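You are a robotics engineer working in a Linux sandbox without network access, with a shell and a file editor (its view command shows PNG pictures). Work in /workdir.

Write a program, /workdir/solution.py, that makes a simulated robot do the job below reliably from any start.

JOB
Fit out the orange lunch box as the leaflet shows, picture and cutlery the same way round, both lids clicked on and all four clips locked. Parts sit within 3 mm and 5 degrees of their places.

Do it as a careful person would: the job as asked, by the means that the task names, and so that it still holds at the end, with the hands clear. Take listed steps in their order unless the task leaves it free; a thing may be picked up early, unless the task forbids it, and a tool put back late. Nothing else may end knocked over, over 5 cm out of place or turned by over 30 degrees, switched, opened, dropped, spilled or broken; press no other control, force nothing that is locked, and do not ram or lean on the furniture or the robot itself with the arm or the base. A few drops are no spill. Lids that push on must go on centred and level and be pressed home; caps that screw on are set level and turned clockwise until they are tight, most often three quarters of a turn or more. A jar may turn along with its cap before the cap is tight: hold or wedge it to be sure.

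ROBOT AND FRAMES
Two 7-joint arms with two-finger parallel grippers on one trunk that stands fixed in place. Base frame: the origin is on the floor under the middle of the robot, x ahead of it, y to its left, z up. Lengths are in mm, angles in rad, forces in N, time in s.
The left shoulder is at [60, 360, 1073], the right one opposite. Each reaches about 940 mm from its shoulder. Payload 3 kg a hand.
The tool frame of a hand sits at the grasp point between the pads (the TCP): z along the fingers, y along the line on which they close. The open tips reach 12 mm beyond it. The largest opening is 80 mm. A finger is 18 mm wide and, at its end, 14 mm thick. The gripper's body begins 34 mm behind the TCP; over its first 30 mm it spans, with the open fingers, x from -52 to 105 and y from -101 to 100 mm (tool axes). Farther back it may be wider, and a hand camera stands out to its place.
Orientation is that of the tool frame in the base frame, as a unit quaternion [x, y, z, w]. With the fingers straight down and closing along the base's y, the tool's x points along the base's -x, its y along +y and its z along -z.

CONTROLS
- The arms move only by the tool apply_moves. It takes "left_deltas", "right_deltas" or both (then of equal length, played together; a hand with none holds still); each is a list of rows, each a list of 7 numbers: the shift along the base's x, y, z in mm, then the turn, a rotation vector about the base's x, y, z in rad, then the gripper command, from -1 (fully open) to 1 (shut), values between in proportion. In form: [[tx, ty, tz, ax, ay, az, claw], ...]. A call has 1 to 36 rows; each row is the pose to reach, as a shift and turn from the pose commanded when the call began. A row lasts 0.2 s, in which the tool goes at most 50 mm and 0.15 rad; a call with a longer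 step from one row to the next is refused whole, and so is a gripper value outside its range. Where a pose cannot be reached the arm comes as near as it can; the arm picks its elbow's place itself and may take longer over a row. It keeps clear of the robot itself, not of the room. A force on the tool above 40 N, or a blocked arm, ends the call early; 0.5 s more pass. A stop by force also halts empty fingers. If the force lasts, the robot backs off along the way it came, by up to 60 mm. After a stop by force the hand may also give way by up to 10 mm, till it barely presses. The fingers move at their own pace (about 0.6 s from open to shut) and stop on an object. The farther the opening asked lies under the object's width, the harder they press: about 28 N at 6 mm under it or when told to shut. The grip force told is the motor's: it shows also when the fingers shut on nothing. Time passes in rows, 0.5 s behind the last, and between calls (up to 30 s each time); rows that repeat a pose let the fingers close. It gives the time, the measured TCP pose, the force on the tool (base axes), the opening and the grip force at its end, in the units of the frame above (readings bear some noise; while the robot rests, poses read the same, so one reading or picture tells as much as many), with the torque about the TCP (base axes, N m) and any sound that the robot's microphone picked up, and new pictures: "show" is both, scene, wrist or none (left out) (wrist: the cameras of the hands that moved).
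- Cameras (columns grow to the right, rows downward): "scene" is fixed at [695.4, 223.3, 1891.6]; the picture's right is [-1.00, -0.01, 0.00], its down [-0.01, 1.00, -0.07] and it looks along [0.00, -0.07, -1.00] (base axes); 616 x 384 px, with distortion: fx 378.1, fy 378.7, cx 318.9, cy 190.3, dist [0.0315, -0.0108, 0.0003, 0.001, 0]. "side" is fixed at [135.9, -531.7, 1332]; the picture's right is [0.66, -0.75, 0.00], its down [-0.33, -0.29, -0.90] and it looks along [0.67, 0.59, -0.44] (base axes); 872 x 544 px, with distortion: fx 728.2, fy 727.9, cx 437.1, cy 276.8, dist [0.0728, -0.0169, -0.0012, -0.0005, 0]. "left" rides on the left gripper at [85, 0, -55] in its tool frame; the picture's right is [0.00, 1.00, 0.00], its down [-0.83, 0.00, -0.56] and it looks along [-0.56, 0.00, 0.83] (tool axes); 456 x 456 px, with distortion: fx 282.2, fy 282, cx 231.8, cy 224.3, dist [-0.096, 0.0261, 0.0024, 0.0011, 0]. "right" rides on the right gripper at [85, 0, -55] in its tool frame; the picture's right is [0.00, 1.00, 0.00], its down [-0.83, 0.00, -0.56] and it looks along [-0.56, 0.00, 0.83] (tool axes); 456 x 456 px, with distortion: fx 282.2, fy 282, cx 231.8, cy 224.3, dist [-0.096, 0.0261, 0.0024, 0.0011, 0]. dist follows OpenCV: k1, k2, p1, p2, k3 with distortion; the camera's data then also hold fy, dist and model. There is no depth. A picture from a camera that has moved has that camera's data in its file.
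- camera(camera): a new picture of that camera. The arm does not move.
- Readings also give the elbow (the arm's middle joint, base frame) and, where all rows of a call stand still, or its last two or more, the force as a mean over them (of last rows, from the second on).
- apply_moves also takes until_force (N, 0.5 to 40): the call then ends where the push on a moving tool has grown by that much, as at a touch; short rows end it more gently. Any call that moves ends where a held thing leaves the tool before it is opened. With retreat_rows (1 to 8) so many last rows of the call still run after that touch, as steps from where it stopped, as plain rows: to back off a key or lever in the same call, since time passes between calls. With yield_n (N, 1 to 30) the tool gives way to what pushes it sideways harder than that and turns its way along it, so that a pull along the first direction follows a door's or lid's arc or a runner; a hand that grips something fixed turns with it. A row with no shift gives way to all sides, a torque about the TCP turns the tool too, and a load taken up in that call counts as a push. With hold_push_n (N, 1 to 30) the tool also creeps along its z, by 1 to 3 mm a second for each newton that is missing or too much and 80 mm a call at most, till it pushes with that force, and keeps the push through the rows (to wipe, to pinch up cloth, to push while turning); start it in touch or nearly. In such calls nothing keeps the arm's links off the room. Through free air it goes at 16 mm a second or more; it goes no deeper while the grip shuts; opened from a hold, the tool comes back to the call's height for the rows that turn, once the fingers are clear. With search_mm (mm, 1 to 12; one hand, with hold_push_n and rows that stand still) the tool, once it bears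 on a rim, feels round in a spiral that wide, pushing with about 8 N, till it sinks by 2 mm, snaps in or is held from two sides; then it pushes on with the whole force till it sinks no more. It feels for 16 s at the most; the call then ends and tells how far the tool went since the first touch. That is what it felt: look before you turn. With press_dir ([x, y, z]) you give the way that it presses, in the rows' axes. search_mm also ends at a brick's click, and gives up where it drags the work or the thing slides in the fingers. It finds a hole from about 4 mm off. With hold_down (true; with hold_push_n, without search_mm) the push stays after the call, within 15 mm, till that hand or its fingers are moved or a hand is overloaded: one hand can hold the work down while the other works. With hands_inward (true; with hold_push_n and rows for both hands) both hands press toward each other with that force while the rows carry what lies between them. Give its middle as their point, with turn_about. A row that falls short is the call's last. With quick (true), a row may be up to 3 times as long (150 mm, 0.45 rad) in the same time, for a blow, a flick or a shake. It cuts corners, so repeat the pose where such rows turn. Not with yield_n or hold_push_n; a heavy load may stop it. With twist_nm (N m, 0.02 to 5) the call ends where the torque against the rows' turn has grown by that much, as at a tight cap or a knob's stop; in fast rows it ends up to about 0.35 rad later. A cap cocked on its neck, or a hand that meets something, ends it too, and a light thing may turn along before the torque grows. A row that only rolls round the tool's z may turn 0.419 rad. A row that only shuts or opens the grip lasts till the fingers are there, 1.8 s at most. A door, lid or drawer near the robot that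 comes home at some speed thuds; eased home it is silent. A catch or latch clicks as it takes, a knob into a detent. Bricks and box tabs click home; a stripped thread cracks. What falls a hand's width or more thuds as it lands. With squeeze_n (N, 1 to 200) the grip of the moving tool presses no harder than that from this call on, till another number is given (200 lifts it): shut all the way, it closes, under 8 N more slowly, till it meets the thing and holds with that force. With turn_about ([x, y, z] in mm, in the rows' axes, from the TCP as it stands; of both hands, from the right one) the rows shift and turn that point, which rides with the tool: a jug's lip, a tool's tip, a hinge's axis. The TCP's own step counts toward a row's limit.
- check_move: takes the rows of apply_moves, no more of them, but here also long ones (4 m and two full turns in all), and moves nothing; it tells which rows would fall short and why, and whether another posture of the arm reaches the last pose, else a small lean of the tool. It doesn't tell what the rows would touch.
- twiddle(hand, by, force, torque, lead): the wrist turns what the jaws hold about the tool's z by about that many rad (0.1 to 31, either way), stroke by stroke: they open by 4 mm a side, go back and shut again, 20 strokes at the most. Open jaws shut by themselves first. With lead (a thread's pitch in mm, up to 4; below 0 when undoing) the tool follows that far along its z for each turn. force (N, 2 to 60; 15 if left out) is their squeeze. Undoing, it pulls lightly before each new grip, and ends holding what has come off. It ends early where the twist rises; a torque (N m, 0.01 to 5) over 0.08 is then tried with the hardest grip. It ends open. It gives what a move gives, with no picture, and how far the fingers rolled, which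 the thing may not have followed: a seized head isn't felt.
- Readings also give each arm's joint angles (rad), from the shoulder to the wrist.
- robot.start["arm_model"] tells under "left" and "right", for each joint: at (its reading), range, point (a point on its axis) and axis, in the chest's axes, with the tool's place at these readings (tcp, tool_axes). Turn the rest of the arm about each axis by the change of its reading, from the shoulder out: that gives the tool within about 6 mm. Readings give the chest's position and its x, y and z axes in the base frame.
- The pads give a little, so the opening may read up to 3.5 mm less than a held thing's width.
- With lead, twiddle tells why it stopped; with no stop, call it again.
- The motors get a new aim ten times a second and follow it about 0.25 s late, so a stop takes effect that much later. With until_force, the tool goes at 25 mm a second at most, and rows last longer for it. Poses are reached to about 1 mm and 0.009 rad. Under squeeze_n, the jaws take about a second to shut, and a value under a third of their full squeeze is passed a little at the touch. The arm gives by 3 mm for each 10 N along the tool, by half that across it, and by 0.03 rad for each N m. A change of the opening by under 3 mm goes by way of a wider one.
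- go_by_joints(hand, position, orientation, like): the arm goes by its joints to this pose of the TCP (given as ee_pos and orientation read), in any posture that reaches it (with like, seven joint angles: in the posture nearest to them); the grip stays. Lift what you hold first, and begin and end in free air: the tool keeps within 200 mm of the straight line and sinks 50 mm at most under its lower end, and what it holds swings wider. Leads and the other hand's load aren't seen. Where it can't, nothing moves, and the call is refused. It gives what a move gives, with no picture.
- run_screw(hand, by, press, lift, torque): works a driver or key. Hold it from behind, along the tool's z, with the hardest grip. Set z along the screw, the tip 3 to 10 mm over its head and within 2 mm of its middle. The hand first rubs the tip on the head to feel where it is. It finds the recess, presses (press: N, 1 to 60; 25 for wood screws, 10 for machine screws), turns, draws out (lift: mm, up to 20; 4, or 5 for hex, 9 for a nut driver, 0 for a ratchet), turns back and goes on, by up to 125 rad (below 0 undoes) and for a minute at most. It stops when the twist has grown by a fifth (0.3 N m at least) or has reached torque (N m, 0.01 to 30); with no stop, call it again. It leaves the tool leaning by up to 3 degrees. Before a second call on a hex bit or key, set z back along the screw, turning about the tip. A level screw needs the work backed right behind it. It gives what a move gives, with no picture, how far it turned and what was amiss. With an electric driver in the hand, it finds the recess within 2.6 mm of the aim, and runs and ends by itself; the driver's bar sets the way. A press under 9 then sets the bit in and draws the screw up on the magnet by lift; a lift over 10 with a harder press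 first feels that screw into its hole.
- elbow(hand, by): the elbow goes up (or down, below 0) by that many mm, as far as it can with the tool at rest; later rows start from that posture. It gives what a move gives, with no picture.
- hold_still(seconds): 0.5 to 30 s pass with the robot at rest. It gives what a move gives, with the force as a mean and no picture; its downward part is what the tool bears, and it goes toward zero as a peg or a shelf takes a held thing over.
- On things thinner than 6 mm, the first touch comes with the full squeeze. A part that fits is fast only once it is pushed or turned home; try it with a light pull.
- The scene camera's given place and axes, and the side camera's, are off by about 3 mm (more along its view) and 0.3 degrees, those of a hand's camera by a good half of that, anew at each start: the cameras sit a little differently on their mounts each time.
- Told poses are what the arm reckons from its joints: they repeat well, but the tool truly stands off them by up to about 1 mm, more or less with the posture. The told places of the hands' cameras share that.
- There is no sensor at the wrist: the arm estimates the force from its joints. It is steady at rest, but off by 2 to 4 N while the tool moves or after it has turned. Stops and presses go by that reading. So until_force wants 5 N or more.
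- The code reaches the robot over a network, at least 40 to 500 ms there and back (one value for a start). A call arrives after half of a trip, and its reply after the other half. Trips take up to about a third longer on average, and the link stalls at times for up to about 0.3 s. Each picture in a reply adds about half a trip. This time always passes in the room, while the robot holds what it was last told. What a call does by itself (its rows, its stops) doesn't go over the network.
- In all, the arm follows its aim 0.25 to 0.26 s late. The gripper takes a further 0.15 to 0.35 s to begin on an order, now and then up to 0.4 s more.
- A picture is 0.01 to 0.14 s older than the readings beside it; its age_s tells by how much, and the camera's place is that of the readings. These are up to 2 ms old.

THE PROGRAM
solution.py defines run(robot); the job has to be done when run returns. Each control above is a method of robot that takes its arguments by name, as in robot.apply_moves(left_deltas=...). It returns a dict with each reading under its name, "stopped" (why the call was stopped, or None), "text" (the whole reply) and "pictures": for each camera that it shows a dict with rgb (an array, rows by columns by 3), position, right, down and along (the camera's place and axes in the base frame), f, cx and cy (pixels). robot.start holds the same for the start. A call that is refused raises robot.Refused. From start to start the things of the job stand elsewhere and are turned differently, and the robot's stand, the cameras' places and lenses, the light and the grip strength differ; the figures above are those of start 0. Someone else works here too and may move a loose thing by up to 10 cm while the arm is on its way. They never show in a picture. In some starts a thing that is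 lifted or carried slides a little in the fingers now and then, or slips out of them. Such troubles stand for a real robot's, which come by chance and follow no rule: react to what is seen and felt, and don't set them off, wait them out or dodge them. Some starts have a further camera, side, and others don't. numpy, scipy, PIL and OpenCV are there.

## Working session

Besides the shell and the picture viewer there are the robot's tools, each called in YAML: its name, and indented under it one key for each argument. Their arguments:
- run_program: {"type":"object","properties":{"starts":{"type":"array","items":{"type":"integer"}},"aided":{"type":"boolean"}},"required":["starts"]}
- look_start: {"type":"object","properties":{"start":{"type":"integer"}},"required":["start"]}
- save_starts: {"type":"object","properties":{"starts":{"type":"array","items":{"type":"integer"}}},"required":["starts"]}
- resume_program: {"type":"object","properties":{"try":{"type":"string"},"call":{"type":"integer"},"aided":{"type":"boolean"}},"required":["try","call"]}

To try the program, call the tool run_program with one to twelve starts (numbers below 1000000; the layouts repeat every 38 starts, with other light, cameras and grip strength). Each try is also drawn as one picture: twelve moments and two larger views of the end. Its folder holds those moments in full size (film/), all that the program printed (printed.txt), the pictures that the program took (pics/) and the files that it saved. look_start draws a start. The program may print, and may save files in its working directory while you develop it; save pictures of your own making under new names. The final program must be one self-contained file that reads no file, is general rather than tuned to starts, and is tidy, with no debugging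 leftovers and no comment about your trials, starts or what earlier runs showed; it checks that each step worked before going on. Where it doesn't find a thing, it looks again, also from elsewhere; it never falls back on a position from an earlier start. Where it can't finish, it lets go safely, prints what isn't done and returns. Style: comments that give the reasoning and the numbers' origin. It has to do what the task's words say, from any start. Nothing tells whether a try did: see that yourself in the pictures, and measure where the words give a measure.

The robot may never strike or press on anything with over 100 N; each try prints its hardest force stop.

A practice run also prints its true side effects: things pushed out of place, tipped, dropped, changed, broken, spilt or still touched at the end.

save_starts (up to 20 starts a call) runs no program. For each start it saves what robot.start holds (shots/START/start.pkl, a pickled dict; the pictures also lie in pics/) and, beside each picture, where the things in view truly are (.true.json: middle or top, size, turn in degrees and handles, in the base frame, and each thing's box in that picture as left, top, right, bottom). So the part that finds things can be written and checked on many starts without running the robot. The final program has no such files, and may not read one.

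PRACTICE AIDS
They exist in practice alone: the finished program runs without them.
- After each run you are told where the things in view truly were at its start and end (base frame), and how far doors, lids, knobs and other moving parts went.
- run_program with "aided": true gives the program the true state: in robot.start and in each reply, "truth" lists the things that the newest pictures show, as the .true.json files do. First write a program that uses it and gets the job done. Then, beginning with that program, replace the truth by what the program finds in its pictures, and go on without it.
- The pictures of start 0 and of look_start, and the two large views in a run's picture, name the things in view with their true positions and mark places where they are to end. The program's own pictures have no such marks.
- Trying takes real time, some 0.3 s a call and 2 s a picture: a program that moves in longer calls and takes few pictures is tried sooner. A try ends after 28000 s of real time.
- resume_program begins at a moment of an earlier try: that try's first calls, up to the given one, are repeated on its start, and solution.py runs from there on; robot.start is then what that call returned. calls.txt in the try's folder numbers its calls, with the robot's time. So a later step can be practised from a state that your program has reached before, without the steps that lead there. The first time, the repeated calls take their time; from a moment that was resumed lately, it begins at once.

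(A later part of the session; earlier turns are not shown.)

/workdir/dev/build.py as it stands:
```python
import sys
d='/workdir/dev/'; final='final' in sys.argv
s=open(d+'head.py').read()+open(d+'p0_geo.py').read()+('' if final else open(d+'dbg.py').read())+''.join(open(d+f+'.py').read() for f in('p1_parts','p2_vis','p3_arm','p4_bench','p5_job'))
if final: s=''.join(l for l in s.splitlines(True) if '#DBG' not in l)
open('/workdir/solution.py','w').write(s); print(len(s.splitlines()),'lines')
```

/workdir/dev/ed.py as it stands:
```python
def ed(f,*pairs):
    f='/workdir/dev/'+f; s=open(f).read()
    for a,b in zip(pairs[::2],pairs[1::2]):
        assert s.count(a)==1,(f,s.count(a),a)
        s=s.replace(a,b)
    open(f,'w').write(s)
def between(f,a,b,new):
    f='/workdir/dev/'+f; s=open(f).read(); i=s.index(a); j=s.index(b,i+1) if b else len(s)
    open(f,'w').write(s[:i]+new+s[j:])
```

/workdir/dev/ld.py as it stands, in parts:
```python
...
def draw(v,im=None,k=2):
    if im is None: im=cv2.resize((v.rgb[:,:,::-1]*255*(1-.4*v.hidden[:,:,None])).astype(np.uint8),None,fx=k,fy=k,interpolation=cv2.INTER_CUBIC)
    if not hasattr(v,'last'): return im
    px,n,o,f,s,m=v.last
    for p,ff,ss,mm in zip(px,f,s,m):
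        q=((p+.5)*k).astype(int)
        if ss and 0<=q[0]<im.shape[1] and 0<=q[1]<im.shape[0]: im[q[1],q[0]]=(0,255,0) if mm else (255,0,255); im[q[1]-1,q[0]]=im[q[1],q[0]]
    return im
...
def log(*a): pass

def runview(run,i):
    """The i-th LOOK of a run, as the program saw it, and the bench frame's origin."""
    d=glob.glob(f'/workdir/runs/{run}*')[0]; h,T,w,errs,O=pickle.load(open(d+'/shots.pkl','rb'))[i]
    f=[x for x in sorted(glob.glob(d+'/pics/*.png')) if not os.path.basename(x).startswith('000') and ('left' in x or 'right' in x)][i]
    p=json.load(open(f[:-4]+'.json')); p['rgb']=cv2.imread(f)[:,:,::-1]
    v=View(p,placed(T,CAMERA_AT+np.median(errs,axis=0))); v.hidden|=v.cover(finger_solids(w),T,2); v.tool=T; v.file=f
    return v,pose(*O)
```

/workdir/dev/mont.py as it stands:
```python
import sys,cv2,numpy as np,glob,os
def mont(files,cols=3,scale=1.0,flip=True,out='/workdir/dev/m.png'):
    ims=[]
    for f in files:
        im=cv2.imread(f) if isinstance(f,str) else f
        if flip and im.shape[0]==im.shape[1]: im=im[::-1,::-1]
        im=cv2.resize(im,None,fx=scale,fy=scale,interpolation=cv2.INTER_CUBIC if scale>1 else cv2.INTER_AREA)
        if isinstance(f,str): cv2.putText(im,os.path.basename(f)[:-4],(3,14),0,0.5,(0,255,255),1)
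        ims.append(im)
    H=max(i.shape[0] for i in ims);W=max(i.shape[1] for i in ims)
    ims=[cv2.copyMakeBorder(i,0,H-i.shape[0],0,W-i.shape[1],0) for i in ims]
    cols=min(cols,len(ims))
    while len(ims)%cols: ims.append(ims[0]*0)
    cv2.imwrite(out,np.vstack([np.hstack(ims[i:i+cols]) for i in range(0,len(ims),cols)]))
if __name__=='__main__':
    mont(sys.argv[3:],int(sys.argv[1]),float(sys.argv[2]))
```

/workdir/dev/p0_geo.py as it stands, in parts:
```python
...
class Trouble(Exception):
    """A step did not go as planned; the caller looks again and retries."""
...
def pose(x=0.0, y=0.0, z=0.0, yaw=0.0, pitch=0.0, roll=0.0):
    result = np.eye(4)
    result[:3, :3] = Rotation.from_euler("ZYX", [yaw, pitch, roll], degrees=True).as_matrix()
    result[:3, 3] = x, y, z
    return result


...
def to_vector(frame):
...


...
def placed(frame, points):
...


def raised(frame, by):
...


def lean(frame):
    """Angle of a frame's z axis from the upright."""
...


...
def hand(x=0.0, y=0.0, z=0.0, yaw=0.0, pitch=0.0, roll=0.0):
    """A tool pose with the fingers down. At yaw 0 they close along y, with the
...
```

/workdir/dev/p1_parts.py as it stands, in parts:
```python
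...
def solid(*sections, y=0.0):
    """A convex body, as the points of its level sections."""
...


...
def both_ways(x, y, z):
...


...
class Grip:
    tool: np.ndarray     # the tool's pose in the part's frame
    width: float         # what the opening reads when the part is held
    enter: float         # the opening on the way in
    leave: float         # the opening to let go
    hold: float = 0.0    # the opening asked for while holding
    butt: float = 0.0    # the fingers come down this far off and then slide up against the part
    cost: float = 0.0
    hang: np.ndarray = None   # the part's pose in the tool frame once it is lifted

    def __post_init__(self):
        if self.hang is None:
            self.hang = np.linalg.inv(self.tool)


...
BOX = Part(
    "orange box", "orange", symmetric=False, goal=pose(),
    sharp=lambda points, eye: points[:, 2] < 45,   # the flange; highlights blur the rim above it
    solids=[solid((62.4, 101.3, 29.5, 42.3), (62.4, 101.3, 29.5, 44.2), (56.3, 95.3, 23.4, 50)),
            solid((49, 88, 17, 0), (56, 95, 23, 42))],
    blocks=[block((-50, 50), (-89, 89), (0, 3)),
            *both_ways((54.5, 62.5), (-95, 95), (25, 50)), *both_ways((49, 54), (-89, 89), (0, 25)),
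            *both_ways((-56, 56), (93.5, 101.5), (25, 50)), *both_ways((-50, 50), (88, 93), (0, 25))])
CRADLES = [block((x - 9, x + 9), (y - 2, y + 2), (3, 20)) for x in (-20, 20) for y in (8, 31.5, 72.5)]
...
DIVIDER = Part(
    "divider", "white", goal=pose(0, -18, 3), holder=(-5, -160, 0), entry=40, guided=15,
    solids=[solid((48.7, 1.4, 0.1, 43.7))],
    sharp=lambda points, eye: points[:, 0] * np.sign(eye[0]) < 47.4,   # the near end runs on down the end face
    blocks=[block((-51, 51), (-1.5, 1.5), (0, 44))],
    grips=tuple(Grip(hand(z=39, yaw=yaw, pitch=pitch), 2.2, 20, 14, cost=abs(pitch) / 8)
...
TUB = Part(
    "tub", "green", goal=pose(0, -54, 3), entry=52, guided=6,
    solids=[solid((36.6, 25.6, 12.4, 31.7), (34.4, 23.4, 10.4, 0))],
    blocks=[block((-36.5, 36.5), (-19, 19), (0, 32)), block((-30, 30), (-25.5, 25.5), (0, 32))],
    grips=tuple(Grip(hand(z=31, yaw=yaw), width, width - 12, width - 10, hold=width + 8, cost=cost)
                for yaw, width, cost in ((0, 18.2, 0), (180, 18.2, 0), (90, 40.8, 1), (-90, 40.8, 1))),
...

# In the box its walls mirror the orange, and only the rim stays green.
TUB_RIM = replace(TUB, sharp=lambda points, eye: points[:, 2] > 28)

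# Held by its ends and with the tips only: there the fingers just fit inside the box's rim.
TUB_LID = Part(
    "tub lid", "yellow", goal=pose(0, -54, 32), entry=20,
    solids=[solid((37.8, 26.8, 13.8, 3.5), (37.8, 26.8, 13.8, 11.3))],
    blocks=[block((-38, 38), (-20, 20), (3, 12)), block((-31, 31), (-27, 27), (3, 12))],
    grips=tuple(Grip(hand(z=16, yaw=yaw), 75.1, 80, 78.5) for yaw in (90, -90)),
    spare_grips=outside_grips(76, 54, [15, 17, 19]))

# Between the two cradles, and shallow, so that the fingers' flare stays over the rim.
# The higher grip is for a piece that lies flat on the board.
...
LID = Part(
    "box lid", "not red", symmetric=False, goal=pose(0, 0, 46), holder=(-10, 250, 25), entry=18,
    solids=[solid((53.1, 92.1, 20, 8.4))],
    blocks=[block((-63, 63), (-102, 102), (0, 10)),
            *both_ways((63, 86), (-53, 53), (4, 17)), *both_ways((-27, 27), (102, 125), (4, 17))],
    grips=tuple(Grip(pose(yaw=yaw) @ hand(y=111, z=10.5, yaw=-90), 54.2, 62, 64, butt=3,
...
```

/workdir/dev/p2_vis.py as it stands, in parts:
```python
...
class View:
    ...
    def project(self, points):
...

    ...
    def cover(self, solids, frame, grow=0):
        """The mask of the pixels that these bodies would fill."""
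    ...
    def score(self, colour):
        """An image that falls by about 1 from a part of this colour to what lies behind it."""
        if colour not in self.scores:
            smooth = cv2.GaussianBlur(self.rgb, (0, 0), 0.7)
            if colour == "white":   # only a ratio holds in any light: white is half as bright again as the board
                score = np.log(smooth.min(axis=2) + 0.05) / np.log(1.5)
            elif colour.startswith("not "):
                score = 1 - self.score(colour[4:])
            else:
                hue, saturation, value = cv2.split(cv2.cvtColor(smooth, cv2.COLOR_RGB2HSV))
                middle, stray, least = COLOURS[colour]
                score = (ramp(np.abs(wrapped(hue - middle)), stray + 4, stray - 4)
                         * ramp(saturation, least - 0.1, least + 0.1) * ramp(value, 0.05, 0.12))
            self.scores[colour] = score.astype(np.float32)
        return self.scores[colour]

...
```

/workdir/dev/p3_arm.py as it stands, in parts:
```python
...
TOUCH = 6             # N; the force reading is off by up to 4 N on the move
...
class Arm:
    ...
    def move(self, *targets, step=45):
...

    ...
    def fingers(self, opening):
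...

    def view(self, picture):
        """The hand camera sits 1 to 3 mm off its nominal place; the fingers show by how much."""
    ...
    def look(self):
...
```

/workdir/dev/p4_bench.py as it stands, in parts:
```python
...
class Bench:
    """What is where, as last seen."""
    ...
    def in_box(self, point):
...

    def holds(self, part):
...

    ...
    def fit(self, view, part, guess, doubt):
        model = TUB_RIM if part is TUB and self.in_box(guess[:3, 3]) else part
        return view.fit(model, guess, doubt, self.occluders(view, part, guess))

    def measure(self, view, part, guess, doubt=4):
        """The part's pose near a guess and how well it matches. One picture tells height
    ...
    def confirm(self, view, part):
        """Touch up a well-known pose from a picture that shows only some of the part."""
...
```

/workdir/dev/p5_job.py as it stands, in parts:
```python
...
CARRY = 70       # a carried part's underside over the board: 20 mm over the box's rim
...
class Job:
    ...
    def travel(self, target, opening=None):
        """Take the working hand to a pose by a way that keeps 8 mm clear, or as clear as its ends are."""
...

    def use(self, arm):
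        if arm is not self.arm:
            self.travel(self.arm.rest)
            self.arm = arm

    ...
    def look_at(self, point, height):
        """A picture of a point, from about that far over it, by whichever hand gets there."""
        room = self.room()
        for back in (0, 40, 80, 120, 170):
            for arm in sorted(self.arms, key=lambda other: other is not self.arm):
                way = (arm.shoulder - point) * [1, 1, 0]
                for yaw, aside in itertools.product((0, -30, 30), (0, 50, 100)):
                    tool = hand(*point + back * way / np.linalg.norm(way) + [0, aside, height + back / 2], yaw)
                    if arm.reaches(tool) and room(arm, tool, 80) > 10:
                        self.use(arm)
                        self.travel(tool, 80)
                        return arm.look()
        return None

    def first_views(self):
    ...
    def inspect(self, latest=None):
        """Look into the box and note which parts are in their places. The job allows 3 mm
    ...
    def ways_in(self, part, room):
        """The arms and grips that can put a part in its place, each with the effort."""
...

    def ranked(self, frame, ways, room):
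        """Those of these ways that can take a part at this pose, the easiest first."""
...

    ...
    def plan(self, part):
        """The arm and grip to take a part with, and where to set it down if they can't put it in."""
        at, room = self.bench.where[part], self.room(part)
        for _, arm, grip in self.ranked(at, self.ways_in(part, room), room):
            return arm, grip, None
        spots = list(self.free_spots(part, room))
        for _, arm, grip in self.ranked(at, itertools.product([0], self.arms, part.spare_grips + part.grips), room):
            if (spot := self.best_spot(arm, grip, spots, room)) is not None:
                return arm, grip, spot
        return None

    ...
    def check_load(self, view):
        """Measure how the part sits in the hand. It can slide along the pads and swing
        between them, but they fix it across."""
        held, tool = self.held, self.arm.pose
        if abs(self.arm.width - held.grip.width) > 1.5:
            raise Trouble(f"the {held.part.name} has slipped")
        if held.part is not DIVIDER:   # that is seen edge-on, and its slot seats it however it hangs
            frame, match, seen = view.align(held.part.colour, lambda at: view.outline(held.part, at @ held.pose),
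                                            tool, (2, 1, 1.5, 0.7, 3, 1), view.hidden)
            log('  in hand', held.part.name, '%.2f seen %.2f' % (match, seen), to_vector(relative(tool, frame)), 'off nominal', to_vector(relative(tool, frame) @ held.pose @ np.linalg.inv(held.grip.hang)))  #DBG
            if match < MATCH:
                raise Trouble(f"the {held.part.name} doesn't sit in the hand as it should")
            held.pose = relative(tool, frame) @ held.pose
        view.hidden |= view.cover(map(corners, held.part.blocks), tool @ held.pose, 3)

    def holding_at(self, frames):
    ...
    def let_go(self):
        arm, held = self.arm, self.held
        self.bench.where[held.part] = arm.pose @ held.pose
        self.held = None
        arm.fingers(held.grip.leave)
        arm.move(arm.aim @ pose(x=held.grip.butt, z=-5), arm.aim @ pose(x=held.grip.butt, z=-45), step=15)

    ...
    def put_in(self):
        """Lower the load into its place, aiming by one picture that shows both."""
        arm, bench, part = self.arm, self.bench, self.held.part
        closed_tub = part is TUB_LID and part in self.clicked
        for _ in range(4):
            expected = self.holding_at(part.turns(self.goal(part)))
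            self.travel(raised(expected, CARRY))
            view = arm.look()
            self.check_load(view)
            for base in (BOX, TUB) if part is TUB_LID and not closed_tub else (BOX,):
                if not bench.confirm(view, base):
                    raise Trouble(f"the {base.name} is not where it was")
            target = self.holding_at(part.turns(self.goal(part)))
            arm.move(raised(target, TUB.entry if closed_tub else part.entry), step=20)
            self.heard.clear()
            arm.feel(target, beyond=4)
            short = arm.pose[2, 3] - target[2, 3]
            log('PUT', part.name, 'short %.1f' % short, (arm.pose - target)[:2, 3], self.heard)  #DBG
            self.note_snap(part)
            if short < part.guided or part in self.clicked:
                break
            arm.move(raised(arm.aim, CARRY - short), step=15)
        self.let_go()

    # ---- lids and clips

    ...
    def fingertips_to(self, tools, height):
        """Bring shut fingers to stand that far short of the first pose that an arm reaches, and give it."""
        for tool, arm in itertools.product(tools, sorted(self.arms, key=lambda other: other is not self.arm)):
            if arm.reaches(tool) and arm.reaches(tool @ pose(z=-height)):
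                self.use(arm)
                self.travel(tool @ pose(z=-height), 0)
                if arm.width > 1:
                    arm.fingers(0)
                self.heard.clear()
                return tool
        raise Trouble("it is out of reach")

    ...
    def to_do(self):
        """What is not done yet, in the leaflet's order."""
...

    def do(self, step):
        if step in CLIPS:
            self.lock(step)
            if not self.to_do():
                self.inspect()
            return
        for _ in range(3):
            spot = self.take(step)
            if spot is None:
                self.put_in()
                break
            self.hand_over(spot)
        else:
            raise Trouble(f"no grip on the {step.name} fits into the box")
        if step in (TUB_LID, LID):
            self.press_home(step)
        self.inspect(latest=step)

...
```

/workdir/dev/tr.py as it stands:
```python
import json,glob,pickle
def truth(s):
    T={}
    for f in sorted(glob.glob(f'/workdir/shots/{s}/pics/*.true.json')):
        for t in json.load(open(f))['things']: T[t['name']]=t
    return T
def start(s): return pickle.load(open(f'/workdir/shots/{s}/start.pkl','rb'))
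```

resume_program:
  try: "017_start23"
  call: 52
  aided: true

```text
start 23: the program ran to its end; ended at 267 s after 112 calls; force stops 0; side effects: none; picture: runs/019_start23/film.png
truly, at the start (base frame, mm): lunch box divider middle [680.0, 75.0, 791.0], turned -90.0 degrees; pickle tub middle [721.0, 0.0, 785.0], turned -90.0 degrees; small spoon middle [647.0, -50.0, 784.0], turned -90.0 degrees; small fork middle [605.0, -50.0, 783.0], turned -90.0 degrees; pickle tub lid middle [717.0, -169.0, 771.0], turned -166.0 degrees; balloon lunch box lid middle [675.0, 485.0, 799.0], turned -90.0 degrees; purple lunch box left end clip middle [695.0, -380.0, 932.0], turned to -0.0 degrees (shut 0.0, open 110.0); purple lunch box near side clip middle [635.0, -484.0, 932.0], turned to -0.0 degrees (shut 0.0, open 110.0); purple lunch box lid middle [700.0, -480.0, 941.0], turned -87.0 degrees; purple lunch box middle [700.0, -480.0, 915.0], turned -87.0 degrees; orange lunch box middle [685.0, 235.0, 794.0], turned -90.0 degrees; orange lunch box right end clip middle [675.0, 371.0, 805.0], turned to 110.0 degrees (shut 0.0, open 110.0); lunch box work board middle [665.0, 235.0, 779.0], turned -90.0 degrees; purple lunch box far side clip middle [764.0, -477.0, 932.0], turned to -0.0 degrees (shut 0.0, open 110.0); orange lunch box near side clip middle [600.0, 485.0, 805.0], turned to 110.0 degrees (shut 0.0, open 110.0)
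truly, at the end (base frame, mm): lunch box divider middle [686.0, 217.0, 794.0], turned -90.0 degrees; pickle tub middle [685.0, 181.0, 788.0], turned -90.0 degrees; small spoon middle [647.0, -50.0, 784.0], turned -90.0 degrees; small fork middle [605.0, -50.0, 783.0], turned -90.0 degrees; pickle tub lid middle [610.0, 72.0, 775.0], turned 120.0 degrees; balloon lunch box lid middle [675.0, 485.0, 799.0], turned -90.0 degrees; orange lunch box middle [685.0, 235.0, 794.0], turned -90.0 degrees; lunch box work board middle [665.0, 235.0, 779.0], turned -90.0 degrees; purple lunch box near side clip middle [635.0, -484.0, 932.0], turned to -0.0 degrees (shut 0.0, open 110.0); orange lunch box right end clip middle [675.0, 371.0, 805.0], turned to 109.9 degrees (shut 0.0, open 110.0); lunch box leaflet middle [879.0, 249.0, 893.0], turned -90.0 degrees; purple lunch box lid middle [700.0, -480.0, 941.0], turned -87.0 degrees; purple lunch box left end clip middle [695.0, -380.0, 932.0], turned to -0.0 degrees (shut 0.0, open 110.0); purple lunch box middle [700.0, -480.0, 915.0], turned -87.0 degrees; wrapped steel spoon middle [938.0, -104.0, 764.0], turned -127.0 degrees; purple lunch box far side clip middle [764.0, -477.0, 932.0], turned to -0.0 degrees (shut 0.0, open 110.0)
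truly, parts that move: purple lunch box left end clip turns from 0 (shut) to 110 (open) degrees: -0 at the start, -0 to -0 on the way, -0 at the end; purple lunch box near side clip turns from 0 (shut) to 110 (open) degrees: -0 at the start, -0 to -0 on the way, -0 at the end; orange lunch box right end clip turns from 0 (shut) to 110 (open) degrees: 110 at the start, 109.9 to 110 on the way, 109.9 at the end; purple lunch box far side clip turns from 0 (shut) to 110 (open) degrees: -0 at the start, -0 to -0 on the way, -0 at the end; orange lunch box near side clip turns from 0 (shut) to 110 (open) degrees: 110 at the start, 110 to 110 on the way, 110 at the end; orange lunch box far side clip turns from 0 (shut) to 110 (open) degrees: 110 at the start, 110 to 110 on the way, 110 at the end; pink lunch box right end clip turns from 0 (shut) to 110 (open) degrees: -0 at the start, -0 to -0 on the way, -0 at the end; orange lunch box left end clip turns from 0 (shut) to 110 (open) degrees: 110 at the start, 110 to 110 on the way, 110 at the end
16 200 z0 16.5 75.0 75.0 32.9 0.98 [-0.2 -0.2 -1.3 -1.4 -0.1  0. ] 0.98 [-0.2 -0.2 -1.3 -1.4 -0.1  0. ] true dz 15.5
16 8 z0 16.1 75.7 75.7 6.0 0.98 [-0.1  0.  -0.5  0.   0.3 -0.3] 0.98 [-0.1 -0.  -0.4  0.   0.3 -0.3] true dz 15.2
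19 200 z0 19.3 75.0 75.0 33.0 0.98 [-0.1  0.3 -1.3  0.2 -0.4 -0.2] 0.98 [-0.1  0.3 -1.3  0.1 -0.4 -0.3] true dz 17.8
19 8 z0 19.0 75.7 75.7 5.1 0.98 [-0.5 -0.1 -1.  -1.2 -0.  -0.1] 0.98 [-0.4 -0.1 -1.  -1.2  0.  -0.1] true dz 17.7
20.5 200 z0 20.6 74.8 74.8 32.9 0.98 [-0.3 -0.1 -0.9 -1.2 -0.  -0.1] 0.98 [-0.3 -0.1 -0.9 -1.3 -0.1 -0.2] true dz 19.0
20.5 8 z0 20.5 75.5 75.5 9.3 0.97 [ 0.3 -0.3 -0.8 -1.6  0.2 -0.3] 0.97 [ 0.4 -0.3 -0.8 -1.6  0.2 -0.4] true dz 18.5
20.5 3 z0 20.5 75.7 75.7 5.4 0.98 [-0.1 -0.3 -1.4 -2.  -0.1 -0.2] 0.98 [-0.1 -0.3 -1.4 -2.  -0.1 -0.2] true dz 19.4
22 8 z0 21.7 75.5 75.5 9.2 0.97 [-0.2 -0.2 -0.9 -1.2 -0.  -0. ] 0.97 [-0.2 -0.2 -0.9 -1.2 -0.  -0. ] true dz 20.3
```

```bash
cd /workdir/dev; cat > t.py <<'EOF'
from ed import *
ed('p1_parts.py','''    cost: float = 0.0
    hang''','''    rise: float = 0.0    # the hand goes up by this much before it has room to open
    cost: float = 0.0
    hang''','Grip(hand(z=16, yaw=yaw), 75.1, 80, 78.5)','Grip(hand(z=20.5, yaw=yaw), 75, 80, 78.5, rise=6)',
'''# Held by its ends and with the tips only: there the fingers just fit inside the box's rim.''',
'''# Held by its ends and by its top 4 mm only: the fingers thicken upward, and any
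# deeper they would wedge inside the box's rim, which is 107.6 wide.''',
'both_ways((54.5, 62.5)','both_ways((53.8, 62.5)','(93.5, 101.5)','(92.8, 101.5)')
ed('p5_job.py','''                        self.travel(tool, 80)
                        return arm.look()
        return None
''','''                        self.travel(tool, None if self.held else 80)
                        return self.without_load(arm.look())
        return None

    def without_load(self, view):
        if self.held:
            view.hidden |= view.cover(map(corners, self.held.part.blocks), self.arm.pose @ self.held.pose, 3)
        return view
''','''            for arm in sorted(self.arms, key=lambda other: other is not self.arm):
                way''','''            for arm in self.free_arms():
                way''','itertools.product(tools, sorted(self.arms, key=lambda other: other is not self.arm))','itertools.product(tools, self.free_arms())',
'''    def use(self''','''    def free_arms(self):
        """The working arm, then the other unless a load ties the work to the first."""
        return [self.arm] + [arm for arm in self.arms if arm is not self.arm and not self.held]

    def use(self''','''        view.hidden |= view.cover(map(corners, held.part.blocks), tool @ held.pose, 3)
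''','','(2, 1, 1.5, 0.7, 3, 1)','(2, 1, 2, 2, 3, 1)',
'''        arm.fingers(held.grip.leave)
''','''        if held.grip.rise:
            arm.move(raised(arm.aim, held.grip.rise), step=3)
        arm.fingers(held.grip.leave)
        if held.grip.rise:   # come off the box's walls, or it would be lifted along
            arm.fingers(held.grip.leave - 10)
''','''            for base in (BOX, TUB) if part is TUB_LID and not closed_tub else (BOX,):
                if not bench.confirm(view, base):
                    raise Trouble(f"the {base.name} is not where it was")
''','''            bases = (BOX, TUB) if part is TUB_LID and not closed_tub else (BOX,)
            if not all(bench.confirm(self.without_load(view), base) for base in bases):
                self.inspect()
                if self.to_do()[0] is not part:
                    raise Trouble("the box's contents have shifted")
                continue
''','''                break
            arm.move(raised(arm.aim, CARRY - short), step=15)
        self.let_go()
''','''                return self.let_go()
            arm.move(raised(arm.aim, CARRY - short), step=15)
        raise Trouble(f"the {part.name} does not go in")
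''','''        for _, arm, grip in self.ranked(at, self.ways_in(part, room), room):
            return arm, grip, None
''','''        for _, arm, grip in self.ranked(at, self.ways_in(part, room), room):
            if part is not TUB_LID or lean(at) < 3 or self.bench.holds(part):   # its grip is too shallow for a tilt
                return arm, grip, None
''','''        if step in (TUB_LID, LID):
            self.press_home''','''        if step in (TUB_LID, LID) and step not in self.clicked:
            self.press_home''')
EOF
python3 t.py; python3 build.py; python3 mock.py 23 3 2>&1 | grep -v "fitted out" | uniq | cut -c1-200; grep -m2 "confirm tub" /tmp/mock/log.txt
```

```text
1223 lines
23 divider 0.3 tub 0.0 tub lid 0.2 fork 0.5 spoon 0.3 box lid 0.2 calls 113 pics 23 7 s
3 divider 0.5 tub 0.0 tub lid 0.1 fork 0.5 spoon 0.4 box lid 0.2 calls 116 pics 23 8 s
  confirm tub 1.00 seen 1.00 [ 0.1  0.  -0.1  0.   0.  -0.1]
  confirm tub 1.00 seen 1.00 [ 0.   0.1 -0.1  0.   0.  -0. ]
```

run_program:
  starts: [23]
  aided: true

```text
start 23: the program ran to its end; ended at 163 s after 102 calls; force stops 0; side effects: none; picture: runs/020_start23/film.png
truly, at the start (base frame, mm): lunch box divider middle [680.0, 75.0, 791.0], turned -90.0 degrees; pickle tub middle [721.0, 0.0, 785.0], turned -90.0 degrees; small spoon middle [647.0, -50.0, 784.0], turned -90.0 degrees; small fork middle [605.0, -50.0, 783.0], turned -90.0 degrees; pickle tub lid middle [717.0, -169.0, 771.0], turned -166.0 degrees; balloon lunch box lid middle [675.0, 485.0, 799.0], turned -90.0 degrees; purple lunch box left end clip middle [695.0, -380.0, 932.0], turned to -0.0 degrees (shut 0.0, open 110.0); purple lunch box near side clip middle [635.0, -484.0, 932.0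], turned to -0.0 degrees (shut 0.0, open 110.0); purple lunch box lid middle [700.0, -480.0, 941.0], turned -87.0 degrees; purple lunch box middle [700.0, -480.0, 915.0], turned -87.0 degrees; orange lunch box middle [685.0, 235.0, 794.0], turned -90.0 degrees; orange lunch box right end clip middle [675.0, 371.0, 805.0], turned to 110.0 degrees (shut 0.0, open 110.0); lunch box work board middle [665.0, 235.0, 779.0], turned -90.0 degrees; purple lunch box far side clip middle [764.0, -477.0, 932.0], turned to -0.0 degrees (shut 0.0, open 110.0); orange lunch box near side clip middle [600.0, 485.0, 805.0], turned to 110.0 degrees (shut 0.0, open 110.0)
truly, at the end (base frame, mm): lunch box divider middle [686.0, 217.0, 794.0], turned -90.0 degrees; pickle tub middle [684.0, 182.0, 788.0], turned -90.0 degrees; small spoon middle [647.0, -50.0, 784.0], turned -90.0 degrees; small fork middle [605.0, -50.0, 783.0], turned -90.0 degrees; pickle tub lid middle [685.0, 182.0, 807.0], turned 90.0 degrees; balloon lunch box lid middle [675.0, 485.0, 799.0], turned -90.0 degrees; purple lunch box near side clip middle [635.0, -484.0, 932.0], turned to -0.0 degrees (shut 0.0, open 110.0); orange lunch box near side clip middle [600.0, 485.0, 805.0], turned to 109.9 degrees (shut 0.0, open 110.0); purple lunch box lid middle [700.0, -480.0, 941.0], turned -87.0 degrees; purple lunch box left end clip middle [695.0, -380.0, 932.0], turned to -0.0 degrees (shut 0.0, open 110.0); purple lunch box middle [700.0, -480.0, 915.0], turned -87.0 degrees; orange lunch box right end clip middle [675.0, 371.0, 805.0], turned to 109.9 degrees (shut 0.0, open 110.0); orange lunch box left end clip middle [675.0, 598.0, 805.0], turned to 109.9 degrees (shut 0.0, open 110.0); purple lunch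 box far side clip middle [764.0, -477.0, 932.0], turned to -0.0 degrees (shut 0.0, open 110.0); lunch box work board middle [665.0, 235.0, 779.0], turned -90.0 degrees; orange lunch box far side clip middle [750.0, 485.0, 805.0], turned to 109.9 degrees (shut 0.0, open 110.0)
truly, parts that move: purple lunch box left end clip turns from 0 (shut) to 110 (open) degrees: -0 at the start, -0 to -0 on the way, -0 at the end; purple lunch box near side clip turns from 0 (shut) to 110 (open) degrees: -0 at the start, -0 to -0 on the way, -0 at the end; orange lunch box right end clip turns from 0 (shut) to 110 (open) degrees: 110 at the start, 109.9 to 110 on the way, 109.9 at the end; purple lunch box far side clip turns from 0 (shut) to 110 (open) degrees: -0 at the start, -0 to -0 on the way, -0 at the end; orange lunch box near side clip turns from 0 (shut) to 110 (open) degrees: 110 at the start, 109.9 to 110 on the way, 109.9 at the end; orange lunch box far side clip turns from 0 (shut) to 110 (open) degrees: 110 at the start, 109.9 to 110 on the way, 109.9 at the end; pink lunch box right end clip turns from 0 (shut) to 110 (open) degrees: -0 at the start, -0 to -0 on the way, -0 at the end; orange lunch box left end clip turns from 0 (shut) to 110 (open) degrees: 110 at the start, 109.9 to 110 on the way, 109.9 at the end
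tub lid: the fingers met something over the tub lid
tub lid: the fingers met something over the tub lid
tub lid: the fingers met something over the tub lid
tub lid: the fingers met something over the tub lid
tub lid: the fingers met something over the tub lid
Not done: tub lid, fork, spoon, box lid, near clip, far clip, right clip, left clip
```

```bash
cd /workdir/runs/020_start23; grep -A22 "LOOK 11" log.txt | sed 's/| spoon.*| tlid/| tlid/; s/stopped in row.*and may give/STOP/' | cut -c1-190;  cd ../../dev; cat > t.py <<'EOF'
from ld import *
ims=[]
for i in (12,13):
    v,B=runview('020',i); b=Bench(B); b.where={BOX:B,DIVIDER:B@DIVIDER.goal,TUB:B@TUB.goal}
    print(b.measure(v,TUB_LID,B@TUB_LID.goal)[1]); im=draw(v,k=3); c=(v.project(placed(B,[0,-45,40]))*3).astype(int)-300; c=np.maximum(c,0); ims.append(im[c[1]:c[1]+600,c[0]:c[0]+600])
mont(ims,2)
EOF
python3 t.py
```

```text
  LOOK 11 | div 686 217 794 y0 t0 | tub 684 181 788 y0 t0 | tlid 684 182 878 y180 t1 | lid 675 485 799 y0 t0 | box 685 235 794 y0 t0
  in hand tub lid 0.98 seen 0.83 [ 0.1 -0.3 -0.5  0.2  0.7  0.3] off nominal [ 0.5 -0.3 -0.6  0.2  0.7  0.3]
  confirm orange box 0.92 seen 0.45 [ 0.7 -0.   0.4  0.   0.  -0.3]
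  confirm tub 1.00 seen 1.00 [-0.5  0.6 -0.1  0.  -0.  -0. ]
    104.6 l [ -0.1 -53.9  72.6] e32 yaw -90.3 [-0.4 -0.2] err [ 0.4 -0.3  0.2] F -1.3 1.4 -1.7 w 74.8 33.0
    108.0 l [ -0.2 -54.   52.6] e34 yaw -90.3 [-0.4 -0.2] err [ 0.3 -0.4  4.2] F 1.2 -0.2 1.8 w 74.8 33.0 stopped in row 14 (left hand): the force on the tool changed by as much as was asked
PUT tub lid short 0.2 [ 0.3 -0.4] []
    109.2 l [ -0.7 -53.6  57.8] e33 yaw -90.2 [-0.4 -0.2] err [-0.5  0.4 -0.8] F 1.4 -0.4 1.8 w 74.8 33.1
    110.5 l [ -0.7 -53.7  57.7] e33 yaw -90.2 [-0.4 -0.1] err [ 0.  -0.1 -0.1] F 0.1 -1.0 1.1 w 77.8 0.0
    111.7 l [ -0.8 -53.6  57.7] e33 yaw -90.3 [-0.8 -0.5] err [-0.1  0.  -0.1] F -1.3 -1.1 2.7 w 67.8 0.0
    113.1 l [ -0.7 -52.9 102.8] e32 yaw -90.2 [-0.8 -0.5] err [0.2 0.4 0. ] F 0.8 0.4 0.6 w 67.8 0.0
    114.5 l [ -0.6 -53.5  77.1] e33 yaw -91.0 [-0.2  0.2] err [ 0.1 -0.4  0.6] F -0.7 -1.7 2.4 w 0.0 24.8
    118.4 l [  0.1 -53.2  57.3] e34 yaw -91.0 [-0.1  0.2] err [ 0.8 -0.1  6.8] F 0.9 2.1 0.7 w 0.0 25.6 heard: snap stopped in row 16 (left hand): the force on the tool changed by as much as
PRESS tub lid short 0.8 ['snap']
    119.4 l [ -1.7 -52.8  68.3] e33 yaw -90.5 [-0.  -0.2] err [-1.   0.3 -0.2] F 2.4 1.1 -1.6 w 0.0 25.0
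    122.7 l [  1.1   0.1 159.8] e-5 yaw -0.1 [0.2 0.1] err [ 0.4 -0.3 -0.5] F -0.1 0.3 -3.7 w 79.9 0.2
  LOOK 12 | div 685 217 794 y0 t0 | tub 684 182 788 y0 t0 | tlid 684 182 807 y180 t0 | lid 675 485 799 y0 t0 | box 685 235 794 y0 t0
  measure orange box free 0.98 flat 0.98 seen 1.00 [-0.4  0.3  0.1  0.   0.  -0.2] free-flat [-0.1 -0.   0.1  0.1  0.2  0. ]
  measure tub lid free 0.83 flat 0.69 seen 1.00 [ -0.6 -52.8  33.   -0.   -0.   -0.2] free-flat [-3.   1.7  3.6 -1.5 -1.1 -0.1]
INSPECT tub lid 6.0 mm 2.0 deg [-3.   2.6  4.5 -1.5 -1.2 -0.2]
  measure divider free 0.94 flat 0.94 seen 1.00 [  1.  -17.8   3.2  -0.    0.   -0.3] free-flat [-2.8 -0.6  4.1 -1.4 -1.3  0.1]
INSPECT divider 1.4 mm 0.1 deg [ 1.4 -0.   0.  -0.  -0.  -0.1]
STEP tub lid
0.8282621629725343
0.8767326766366083
```

View /workdir/dev/m.png

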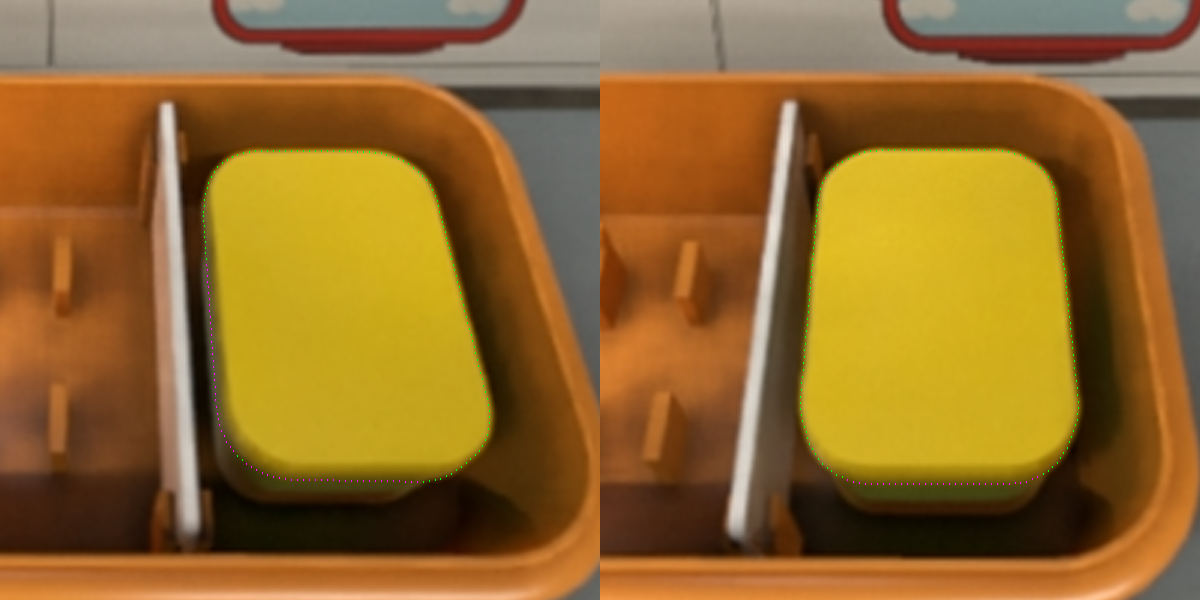

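```bash
cd /workdir/dev; cat > t.py <<'EOF'
from ed import *
ed('p1_parts.py','''# In the box its walls mirror the orange, and only the rim stays green.
TUB_RIM = replace(TUB, sharp=lambda points, eye: points[:, 2] > 28)

''','','''# Between the two cradles''','''# In the box their sides mirror its orange; only the tub's rim and the lid's top stand out.
SEEN_IN_BOX = {TUB: replace(TUB, sharp=lambda points, eye: points[:, 2] > 28),
               TUB_LID: replace(TUB_LID, colour="light", solids=[solid((37.6, 26.6, 13.6, 11.5))])}

# Between the two cradles''')
ed('p4_bench.py','TUB_RIM if part is TUB and self.in_box(guess[:3, 3]) else part','SEEN_IN_BOX.get(part, part) if self.in_box(guess[:3, 3]) else part')
ed('p2_vis.py','''            if colour == "white":   # only a ratio holds in any light: white is half as bright again as the board
                score = np.log(smooth.min(axis=2) + 0.05) / np.log(1.5)
''','''            if colour in ("white", "light"):   # only a ratio holds in any light: half as bright again
                score = np.log((smooth.min(axis=2) if colour == "white" else smooth[..., 1]) + 0.05) / np.log(1.5)
''')
EOF
python3 t.py; python3 build.py; cat > t.py <<'EOF'
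from ld import *
for i in (12,13,14):
    v,B=runview('020',i); B=pose(685,235,769); b=Bench(B); b.where={BOX:B,DIVIDER:B@DIVIDER.goal,TUB:B@TUB.goal}
    f,m=b.measure(v,TUB_LID,B@TUB_LID.goal); print(to_vector(f),m)
EOF
python3 t.py
```

```text
1224 lines
[684.44 182.4  800.94   0.     0.01  -0.12] 0.9602903457303301
[682.8  182.14 801.76  -0.25  -2.39  -0.12] 0.9784328635148091
[682.61 182.41 801.98  -0.    -0.07  -0.12] 0.9098841228968498
```

run_program:
  starts: [2]
  aided: true

```text
start 2: the program ran to its end; ended at 202 s after 119 calls; force stops 0; side effects: none; picture: runs/021_start2/film.png
truly, at the start (base frame, mm): lunch box divider middle [680.0, 25.0, 791.0], turned -90.0 degrees; pickle tub middle [721.0, -50.0, 785.0], turned -90.0 degrees; small spoon middle [647.0, -100.0, 784.0], turned -90.0 degrees; small fork middle [605.0, -100.0, 783.0], turned -90.0 degrees; pickle tub lid middle [641.0, -207.0, 773.0], turned 152.0 degrees; balloon lunch box lid middle [675.0, 435.0, 799.0], turned -90.0 degrees; orange lunch box middle [685.0, 185.0, 794.0], turned -90.0 degrees; orange lunch box right end clip middle [675.0, 322.0, 805.0], turned to 110.0 degrees (shut 0.0, open 110.0); lunch box work board middle [665.0, 185.0, 779.0], turned -90.0 degrees; purple lunch box left end clip middle [695.0, -430.0, 932.0], turned to -0.0 degrees (shut 0.0, open 110.0); lunch box leaflet middle [879.0, 199.0, 893.0], turned -90.0 degrees; orange lunch box near side clip middle [600.0, 435.0, 805.0], turned to 110.0 degrees (shut 0.0, open 110.0); purple lunch box near side clip middle [636.0, -533.0, 932.0], turned to -0.0 degrees (shut 0.0, open 110.0); purple lunch box lid middle [700.0, -530.0, 941.0], turned -87.0 degrees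; orange lunch box far side clip middle [750.0, 435.0, 805.0], turned to 110.0 degrees (shut 0.0, open 110.0); purple lunch box middle [700.0, -530.0, 915.0], turned -87.0 degrees
truly, at the end (base frame, mm): lunch box divider middle [685.0, 166.0, 794.0], turned -90.0 degrees; pickle tub middle [691.0, 131.0, 788.0], turned -89.0 degrees; small spoon middle [647.0, -100.0, 784.0], turned -90.0 degrees; small fork middle [605.0, -100.0, 783.0], turned -90.0 degrees; pickle tub lid middle [691.0, 131.0, 807.0], turned -89.0 degrees; balloon lunch box lid middle [675.0, 435.0, 799.0], turned -90.0 degrees; purple lunch box near side clip middle [636.0, -533.0, 932.0], turned to -0.0 degrees (shut 0.0, open 110.0); orange lunch box near side clip middle [600.0, 435.0, 805.0], turned to 109.9 degrees (shut 0.0, open 110.0); purple lunch box left end clip middle [695.0, -430.0, 932.0], turned to -0.0 degrees (shut 0.0, open 110.0); purple lunch box lid middle [700.0, -530.0, 941.0], turned -87.0 degrees; purple lunch box middle [700.0, -530.0, 915.0], turned -87.0 degrees; orange lunch box left end clip middle [675.0, 548.0, 805.0], turned to 109.9 degrees (shut 0.0, open 110.0); orange lunch box right end clip middle [675.0, 322.0, 805.0], turned to 109.9 degrees (shut 0.0, open 110.0); orange lunch box far side clip middle [750.0, 435.0, 805.0], turned to 109.9 degrees (shut 0.0, open 110.0); lunch box work board middle [665.0, 185.0, 779.0], turned -90.0 degrees
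truly, parts that move: orange lunch box right end clip turns from 0 (shut) to 110 (open) degrees: 110 at the start, 109.9 to 110 on the way, 109.9 at the end; purple lunch box left end clip turns from 0 (shut) to 110 (open) degrees: -0 at the start, -0 to -0 on the way, -0 at the end; orange lunch box near side clip turns from 0 (shut) to 110 (open) degrees: 110 at the start, 109.9 to 110 on the way, 109.9 at the end; purple lunch box near side clip turns from 0 (shut) to 110 (open) degrees: -0 at the start, -0 to -0 on the way, -0 at the end; orange lunch box far side clip turns from 0 (shut) to 110 (open) degrees: 110 at the start, 109.9 to 110 on the way, 109.9 at the end; pink lunch box right end clip turns from 0 (shut) to 110 (open) degrees: -0 at the start, -0 to -0 on the way, -0 at the end; orange lunch box left end clip turns from 0 (shut) to 110 (open) degrees: 110 at the start, 109.9 to 110 on the way, 109.9 at the end; right bench cupboard door turns from 0 (shut) to 108 (open) degrees: 0 at the start, 0 to 0 on the way, 0 at the end
tub lid: the fingers met something over the tub lid
tub lid: the fingers met something over the tub lid
tub lid: the fingers met something over the tub lid
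tub lid: the fingers met something over the tub lid
tub lid: the fingers met something over the tub lid
Not done: tub lid, fork, spoon, box lid, near clip, far clip, right clip, left clip
```

```bash
cd /workdir/dev; cat > lg <<'EOF'
#!/bin/bash
# lg RUN : the log, shortened
cat /workdir/runs/$1*/log.txt | sed 's/stopped in row \([0-9]*\).*changed by.*/TOUCH\1/; s/  */ /g; s/\[ /[/g; s/ \]/]/g; s/-0\. /0 /g; s/0\. /0 /g; s/lunch //' 
EOF
chmod +x lg; ./lg 021 | grep -A50 -m1 "STEP tub lid" | sed 's/| spoon.*| tlid/| tlid/; s/| lid.*| box/| box/' | cut -c1-170
```

```text
STEP tub lid
PLAN tub lid right [0 0 15. 0 0 0.] 53 [-75. -150 0 0 0 30.]
 57.8 l [-303.9 264.5 234.3] e32 yaw -0.2 [-0.5 -0.3] err [0 -0.5 0.] F 1.6 0.3 -0.8 w 80.0 0.1
 63.2 r [-60.5 -200.4 90.] e-61 yaw 61.9 [11.6 -0.8] err [-0.1 -0.5 -0.5] F -0.8 0.4 0.2 w 68.0 0.0
 65.1 r [-45.9 -409.4 90.5] e-56 yaw 61.9 [11.6 -0.8] err [-1. 0.3 0.] F -0.9 -0.5 -0.8 w 68.0 0.1
 LOOK 8 | div 686 167 794 y0 t0 | tub 684 131 788 y1 t0 | tlid 641 -207 773 y242 t12 | lid 675 435 799 y0 t0
 measure tub lid free 0.88 flat 0.57 seen 1.00 [-41. -391.3 -8.2 0 0 59.8] free-flat [0.5 1.3 6.1 5.4 -10.7 2.3]
 66.3 r [-42.4 -397.5 35.8] e-64 yaw 61.9 [11.5 -0.7] err [0.6 0.7 -0.2] F -1.4 -0.6 0.1 w 68.0 0.1
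 69.3 r [-42.8 -393.7 13.1] e-66 yaw 61.9 [11.9 -0.4] err [0 -0.4 0.6] F 0.7 0.1 -0.6 w 68.0 0.1
 71.0 r [-42.8 -393.8 13.1] e-66 yaw 61.9 [11.9 -0.4] err [0 -0.5 0.5] F 0.6 0.0 -0.5 w 53.0 43.7
 72.2 r [-43. -393.1 32.2] e-65 yaw 61.9 [11.9 -0.2] err [-0.2 0.2 -0.4] F 0.1 0.7 -0.1 w 53.0 44.3
 73.4 r [-44. -404.9 87.] e-58 yaw 61.8 [11.8 -0.3] err [-0.7 0 -0.5] F 0.5 0.6 -0.8 w 53.0 44.1
 76.0 r [-76. -149.8 86.1] e-35 yaw 30.3 [0.1 -0.2] err [-0.4 0.2 0.4] F 0.7 -0.1 0.9 w 53.0 44.1
 LOOK 9 | div 686 167 794 y0 t0 | tub 684 131 788 y1 t0 | tlid 609 35 846 y210 t0 | box 685 185 794 y0 t0
 in hand tub lid 0.94 seen 0.77 [0.1 0 -0.8 -0.2 0.1 -0.2] off nominal [-0.3 0 -0.1 -0.2 0.1 -0.2]
 77.3 r [-75.8 -150 27.5] e-36 yaw 29.8 [0.1 -0.3] err [-0.2 0 0.6] F 0.8 -0.5 0.5 w 53.0 44.1
 80.1 r [-75.5 -149.6 15.7] e-35 yaw 29.7 [-0.2 -0.3] err [0.1 0.4 4.8] F 0.2 1.5 -0.2 w 53.0 43.8 TOUCH11
 81.2 r [-75.8 -150.4 15.7] e-35 yaw 29.7 [-0.1 -0.4] err [-0.3 -0.8 0.] F -0.1 0.9 -0.3 w 61.9 0.0
 82.6 r [-75.6 -150.1 60.2] e-35 yaw 29.7 [-0.1 -0.4] err [0.1 -0.6 -0.5] F -0.2 0.5 -0.7 w 61.9 0.1
PLAN tub lid left [0 0 20.5 0 0 -90.] 75 None
 86.6 r [-303.6 -634.8 234.9] e-23 yaw 0.0 [0 0.2] err [0.3 0.2 0.6] F 0.6 0.6 0.4 w 61.9 0.0
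 89.4 l [-75.9 -149.9 101.] e22 yaw -60.3 [0.3 0.1] err [-0.5 -0.5 -0.3] F -0.8 -1.7 0.0 w 80.0 0.1
 LOOK 10 | div 686 167 794 y0 t0 | tub 684 131 788 y1 t0 | tlid 608 35 775 y210 t0 | box 685 185 794 y0 t0
 measure tub lid free 0.99 flat 0.99 seen 1.00 [-75.7 -149.8 0.4 0 0 30.] free-flat [0 0.2 0.4 0.6 0 0.]
 90.6 l [-76.5 -149.8 45.5] e24 yaw -60.3 [0.1 -0.2] err [-0.4 -0.1 0.6] F 0.3 -2.3 -0.9 w 80.0 0.1
 93.3 l [-76.3 -149.7 25.] e25 yaw -60.3 [-0.1 0.1] err [-0.2 0 4.1] F -1.9 1.0 0.3 w 80.0 0.1 TOUCH10
TROUBLE the fingers met something over the tub lid
 95.1 l [-76.1 -149.4 110.] e22 yaw -60.3 [0 -0.] err [0.2 0.3 0.] F -0.7 1.3 -0.4 w 80.0 0.1
STEP tub lid
PLAN tub lid left [0 0 20.5 0 0 -90.] 75 None
 95.9 l [-76.1 -149.4 100.8] e24 yaw -60.2 [-0.1 0.1] err [0 0.3 -0.1] F -0.5 1.1 0.4 w 80.0 0.1
 LOOK 11 | div 686 167 794 y0 t0 | tub 684 131 788 y1 t0 | tlid 611 5 775 y208 t0 | box 685 185 794 y0 t0
 measure tub lid free 0.00 flat 0.00 seen 1.00 [-75.7 -149.8 0 0 0 30.] free-flat [0 0 0.4 0 0 0.]
 measure tub lid free 0.99 flat 0.99 seen 1.00 [-73.1 -179.9 -0.1 0 0 28.4] free-flat [0 0.2 0.2 0.4 0.3 -0.2]
 measure tub lid free 0.99 flat 0.99 seen 1.00 [-73.1 -179.9 -0.1 0 0 28.4] free-flat [0 0.2 0.2 0.4 0.3 -0.2]
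 measure tub lid free 0.99 flat 0.99 seen 1.00 [-73.1 -179.9 -0.1 0 0 28.4] free-flat [0 0.2 0.2 0.4 0.3 -0.2]
 measure tub lid free 0.99 flat 0.99 seen 1.00 [-73.1 -179.9 -0.1 0 0 28.4] free-flat [0 0.2 0.2 0.4 0.3 -0.2]
 measure tub lid free 0.99 flat 0.99 seen 1.00 [-73.1 -179.9 -0.1 0 0 28.4] free-flat [0 0.2 0.2 0.4 0.3 -0.2]
PLAN tub lid right [0 0 15. 0 0 0.] 53 [-88. -180 0 0 0 90.]
 100.2 l [-303.9 264.5 233.6] e28 yaw 0.2 [-0.5 -0.1] err [0 -0.5 -0.7] F -0.8 1.8 0.3 w 80.0 0.1
 103.3 r [-74.1 -178.4 94.8] e-33 yaw 28.2 [-0.1 0.1] err [-0.6 1.3 -0.] F -0.2 1.5 0.0 w 68.0 0.0
 LOOK 12 | div 686 167 794 y0 t0 | tub 684 131 788 y1 t0 | tlid 611 5 775 y208 t0 | box 685 185 794 y0 t0
 measure tub lid free 0.98 flat 0.98 seen 1.00 [-73. -179.7 0.9 0 0 28.8] free-flat [-0.1 0 0.2 -0.3 -0.1 -0.]
 104.5 r [-73.5 -179. 39.9] e-35 yaw 28.7 [-0.2 0.2] err [-0.1 0.5 0.] F -1.1 -0.1 -0.5 w 68.0 0.1
 108.2 r [-74.8 -179.6 16.1] e-36 yaw 28.7 [-0.1 0.2] err [-1.4 -0.1 0.2] F 1.2 1.4 -0.2 w 68.0 0.1
 110.3 r [-74. -179.9 16.1] e-36 yaw 28.7 [-0.1 0.2] err [-0.3 -0.4 0.2] F 1.9 1.4 0.5 w 53.0 44.3
 111.5 r [-74.1 -179.4 35.6] e-35 yaw 28.7 [-0.1 0.1] err [-0.4 0.1 -0.3] F 0.9 1.1 0.0 w 53.0 44.6
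 112.7 r [-74.4 -179.7 90.8] e-33 yaw 28.7 [0 -0.] err [-0.7 -0.2 -0.1] F 1.6 2.1 0.8 w 53.0 44.2
 115.2 r [-88.9 -180.7 85.2] e-63 yaw 89.7 [0.1 0.2] err [-0.5 -0.2 0.] F 0.9 1.3 0.1 w 53.0 44.1
 LOOK 13 | div 686 167 794 y0 t0 | tub 684 131 788 y1 t0 | tlid 595 5 845 y269 t1 | box 685 185 794 y0 t0
 in hand tub lid 0.96 seen 0.76 [-0.6 -0.2 -0.3 -0.3 -1.4 0.7] off nominal [-1.3 -0.2 -0.1 -0.3 -1.4 0.7]
```

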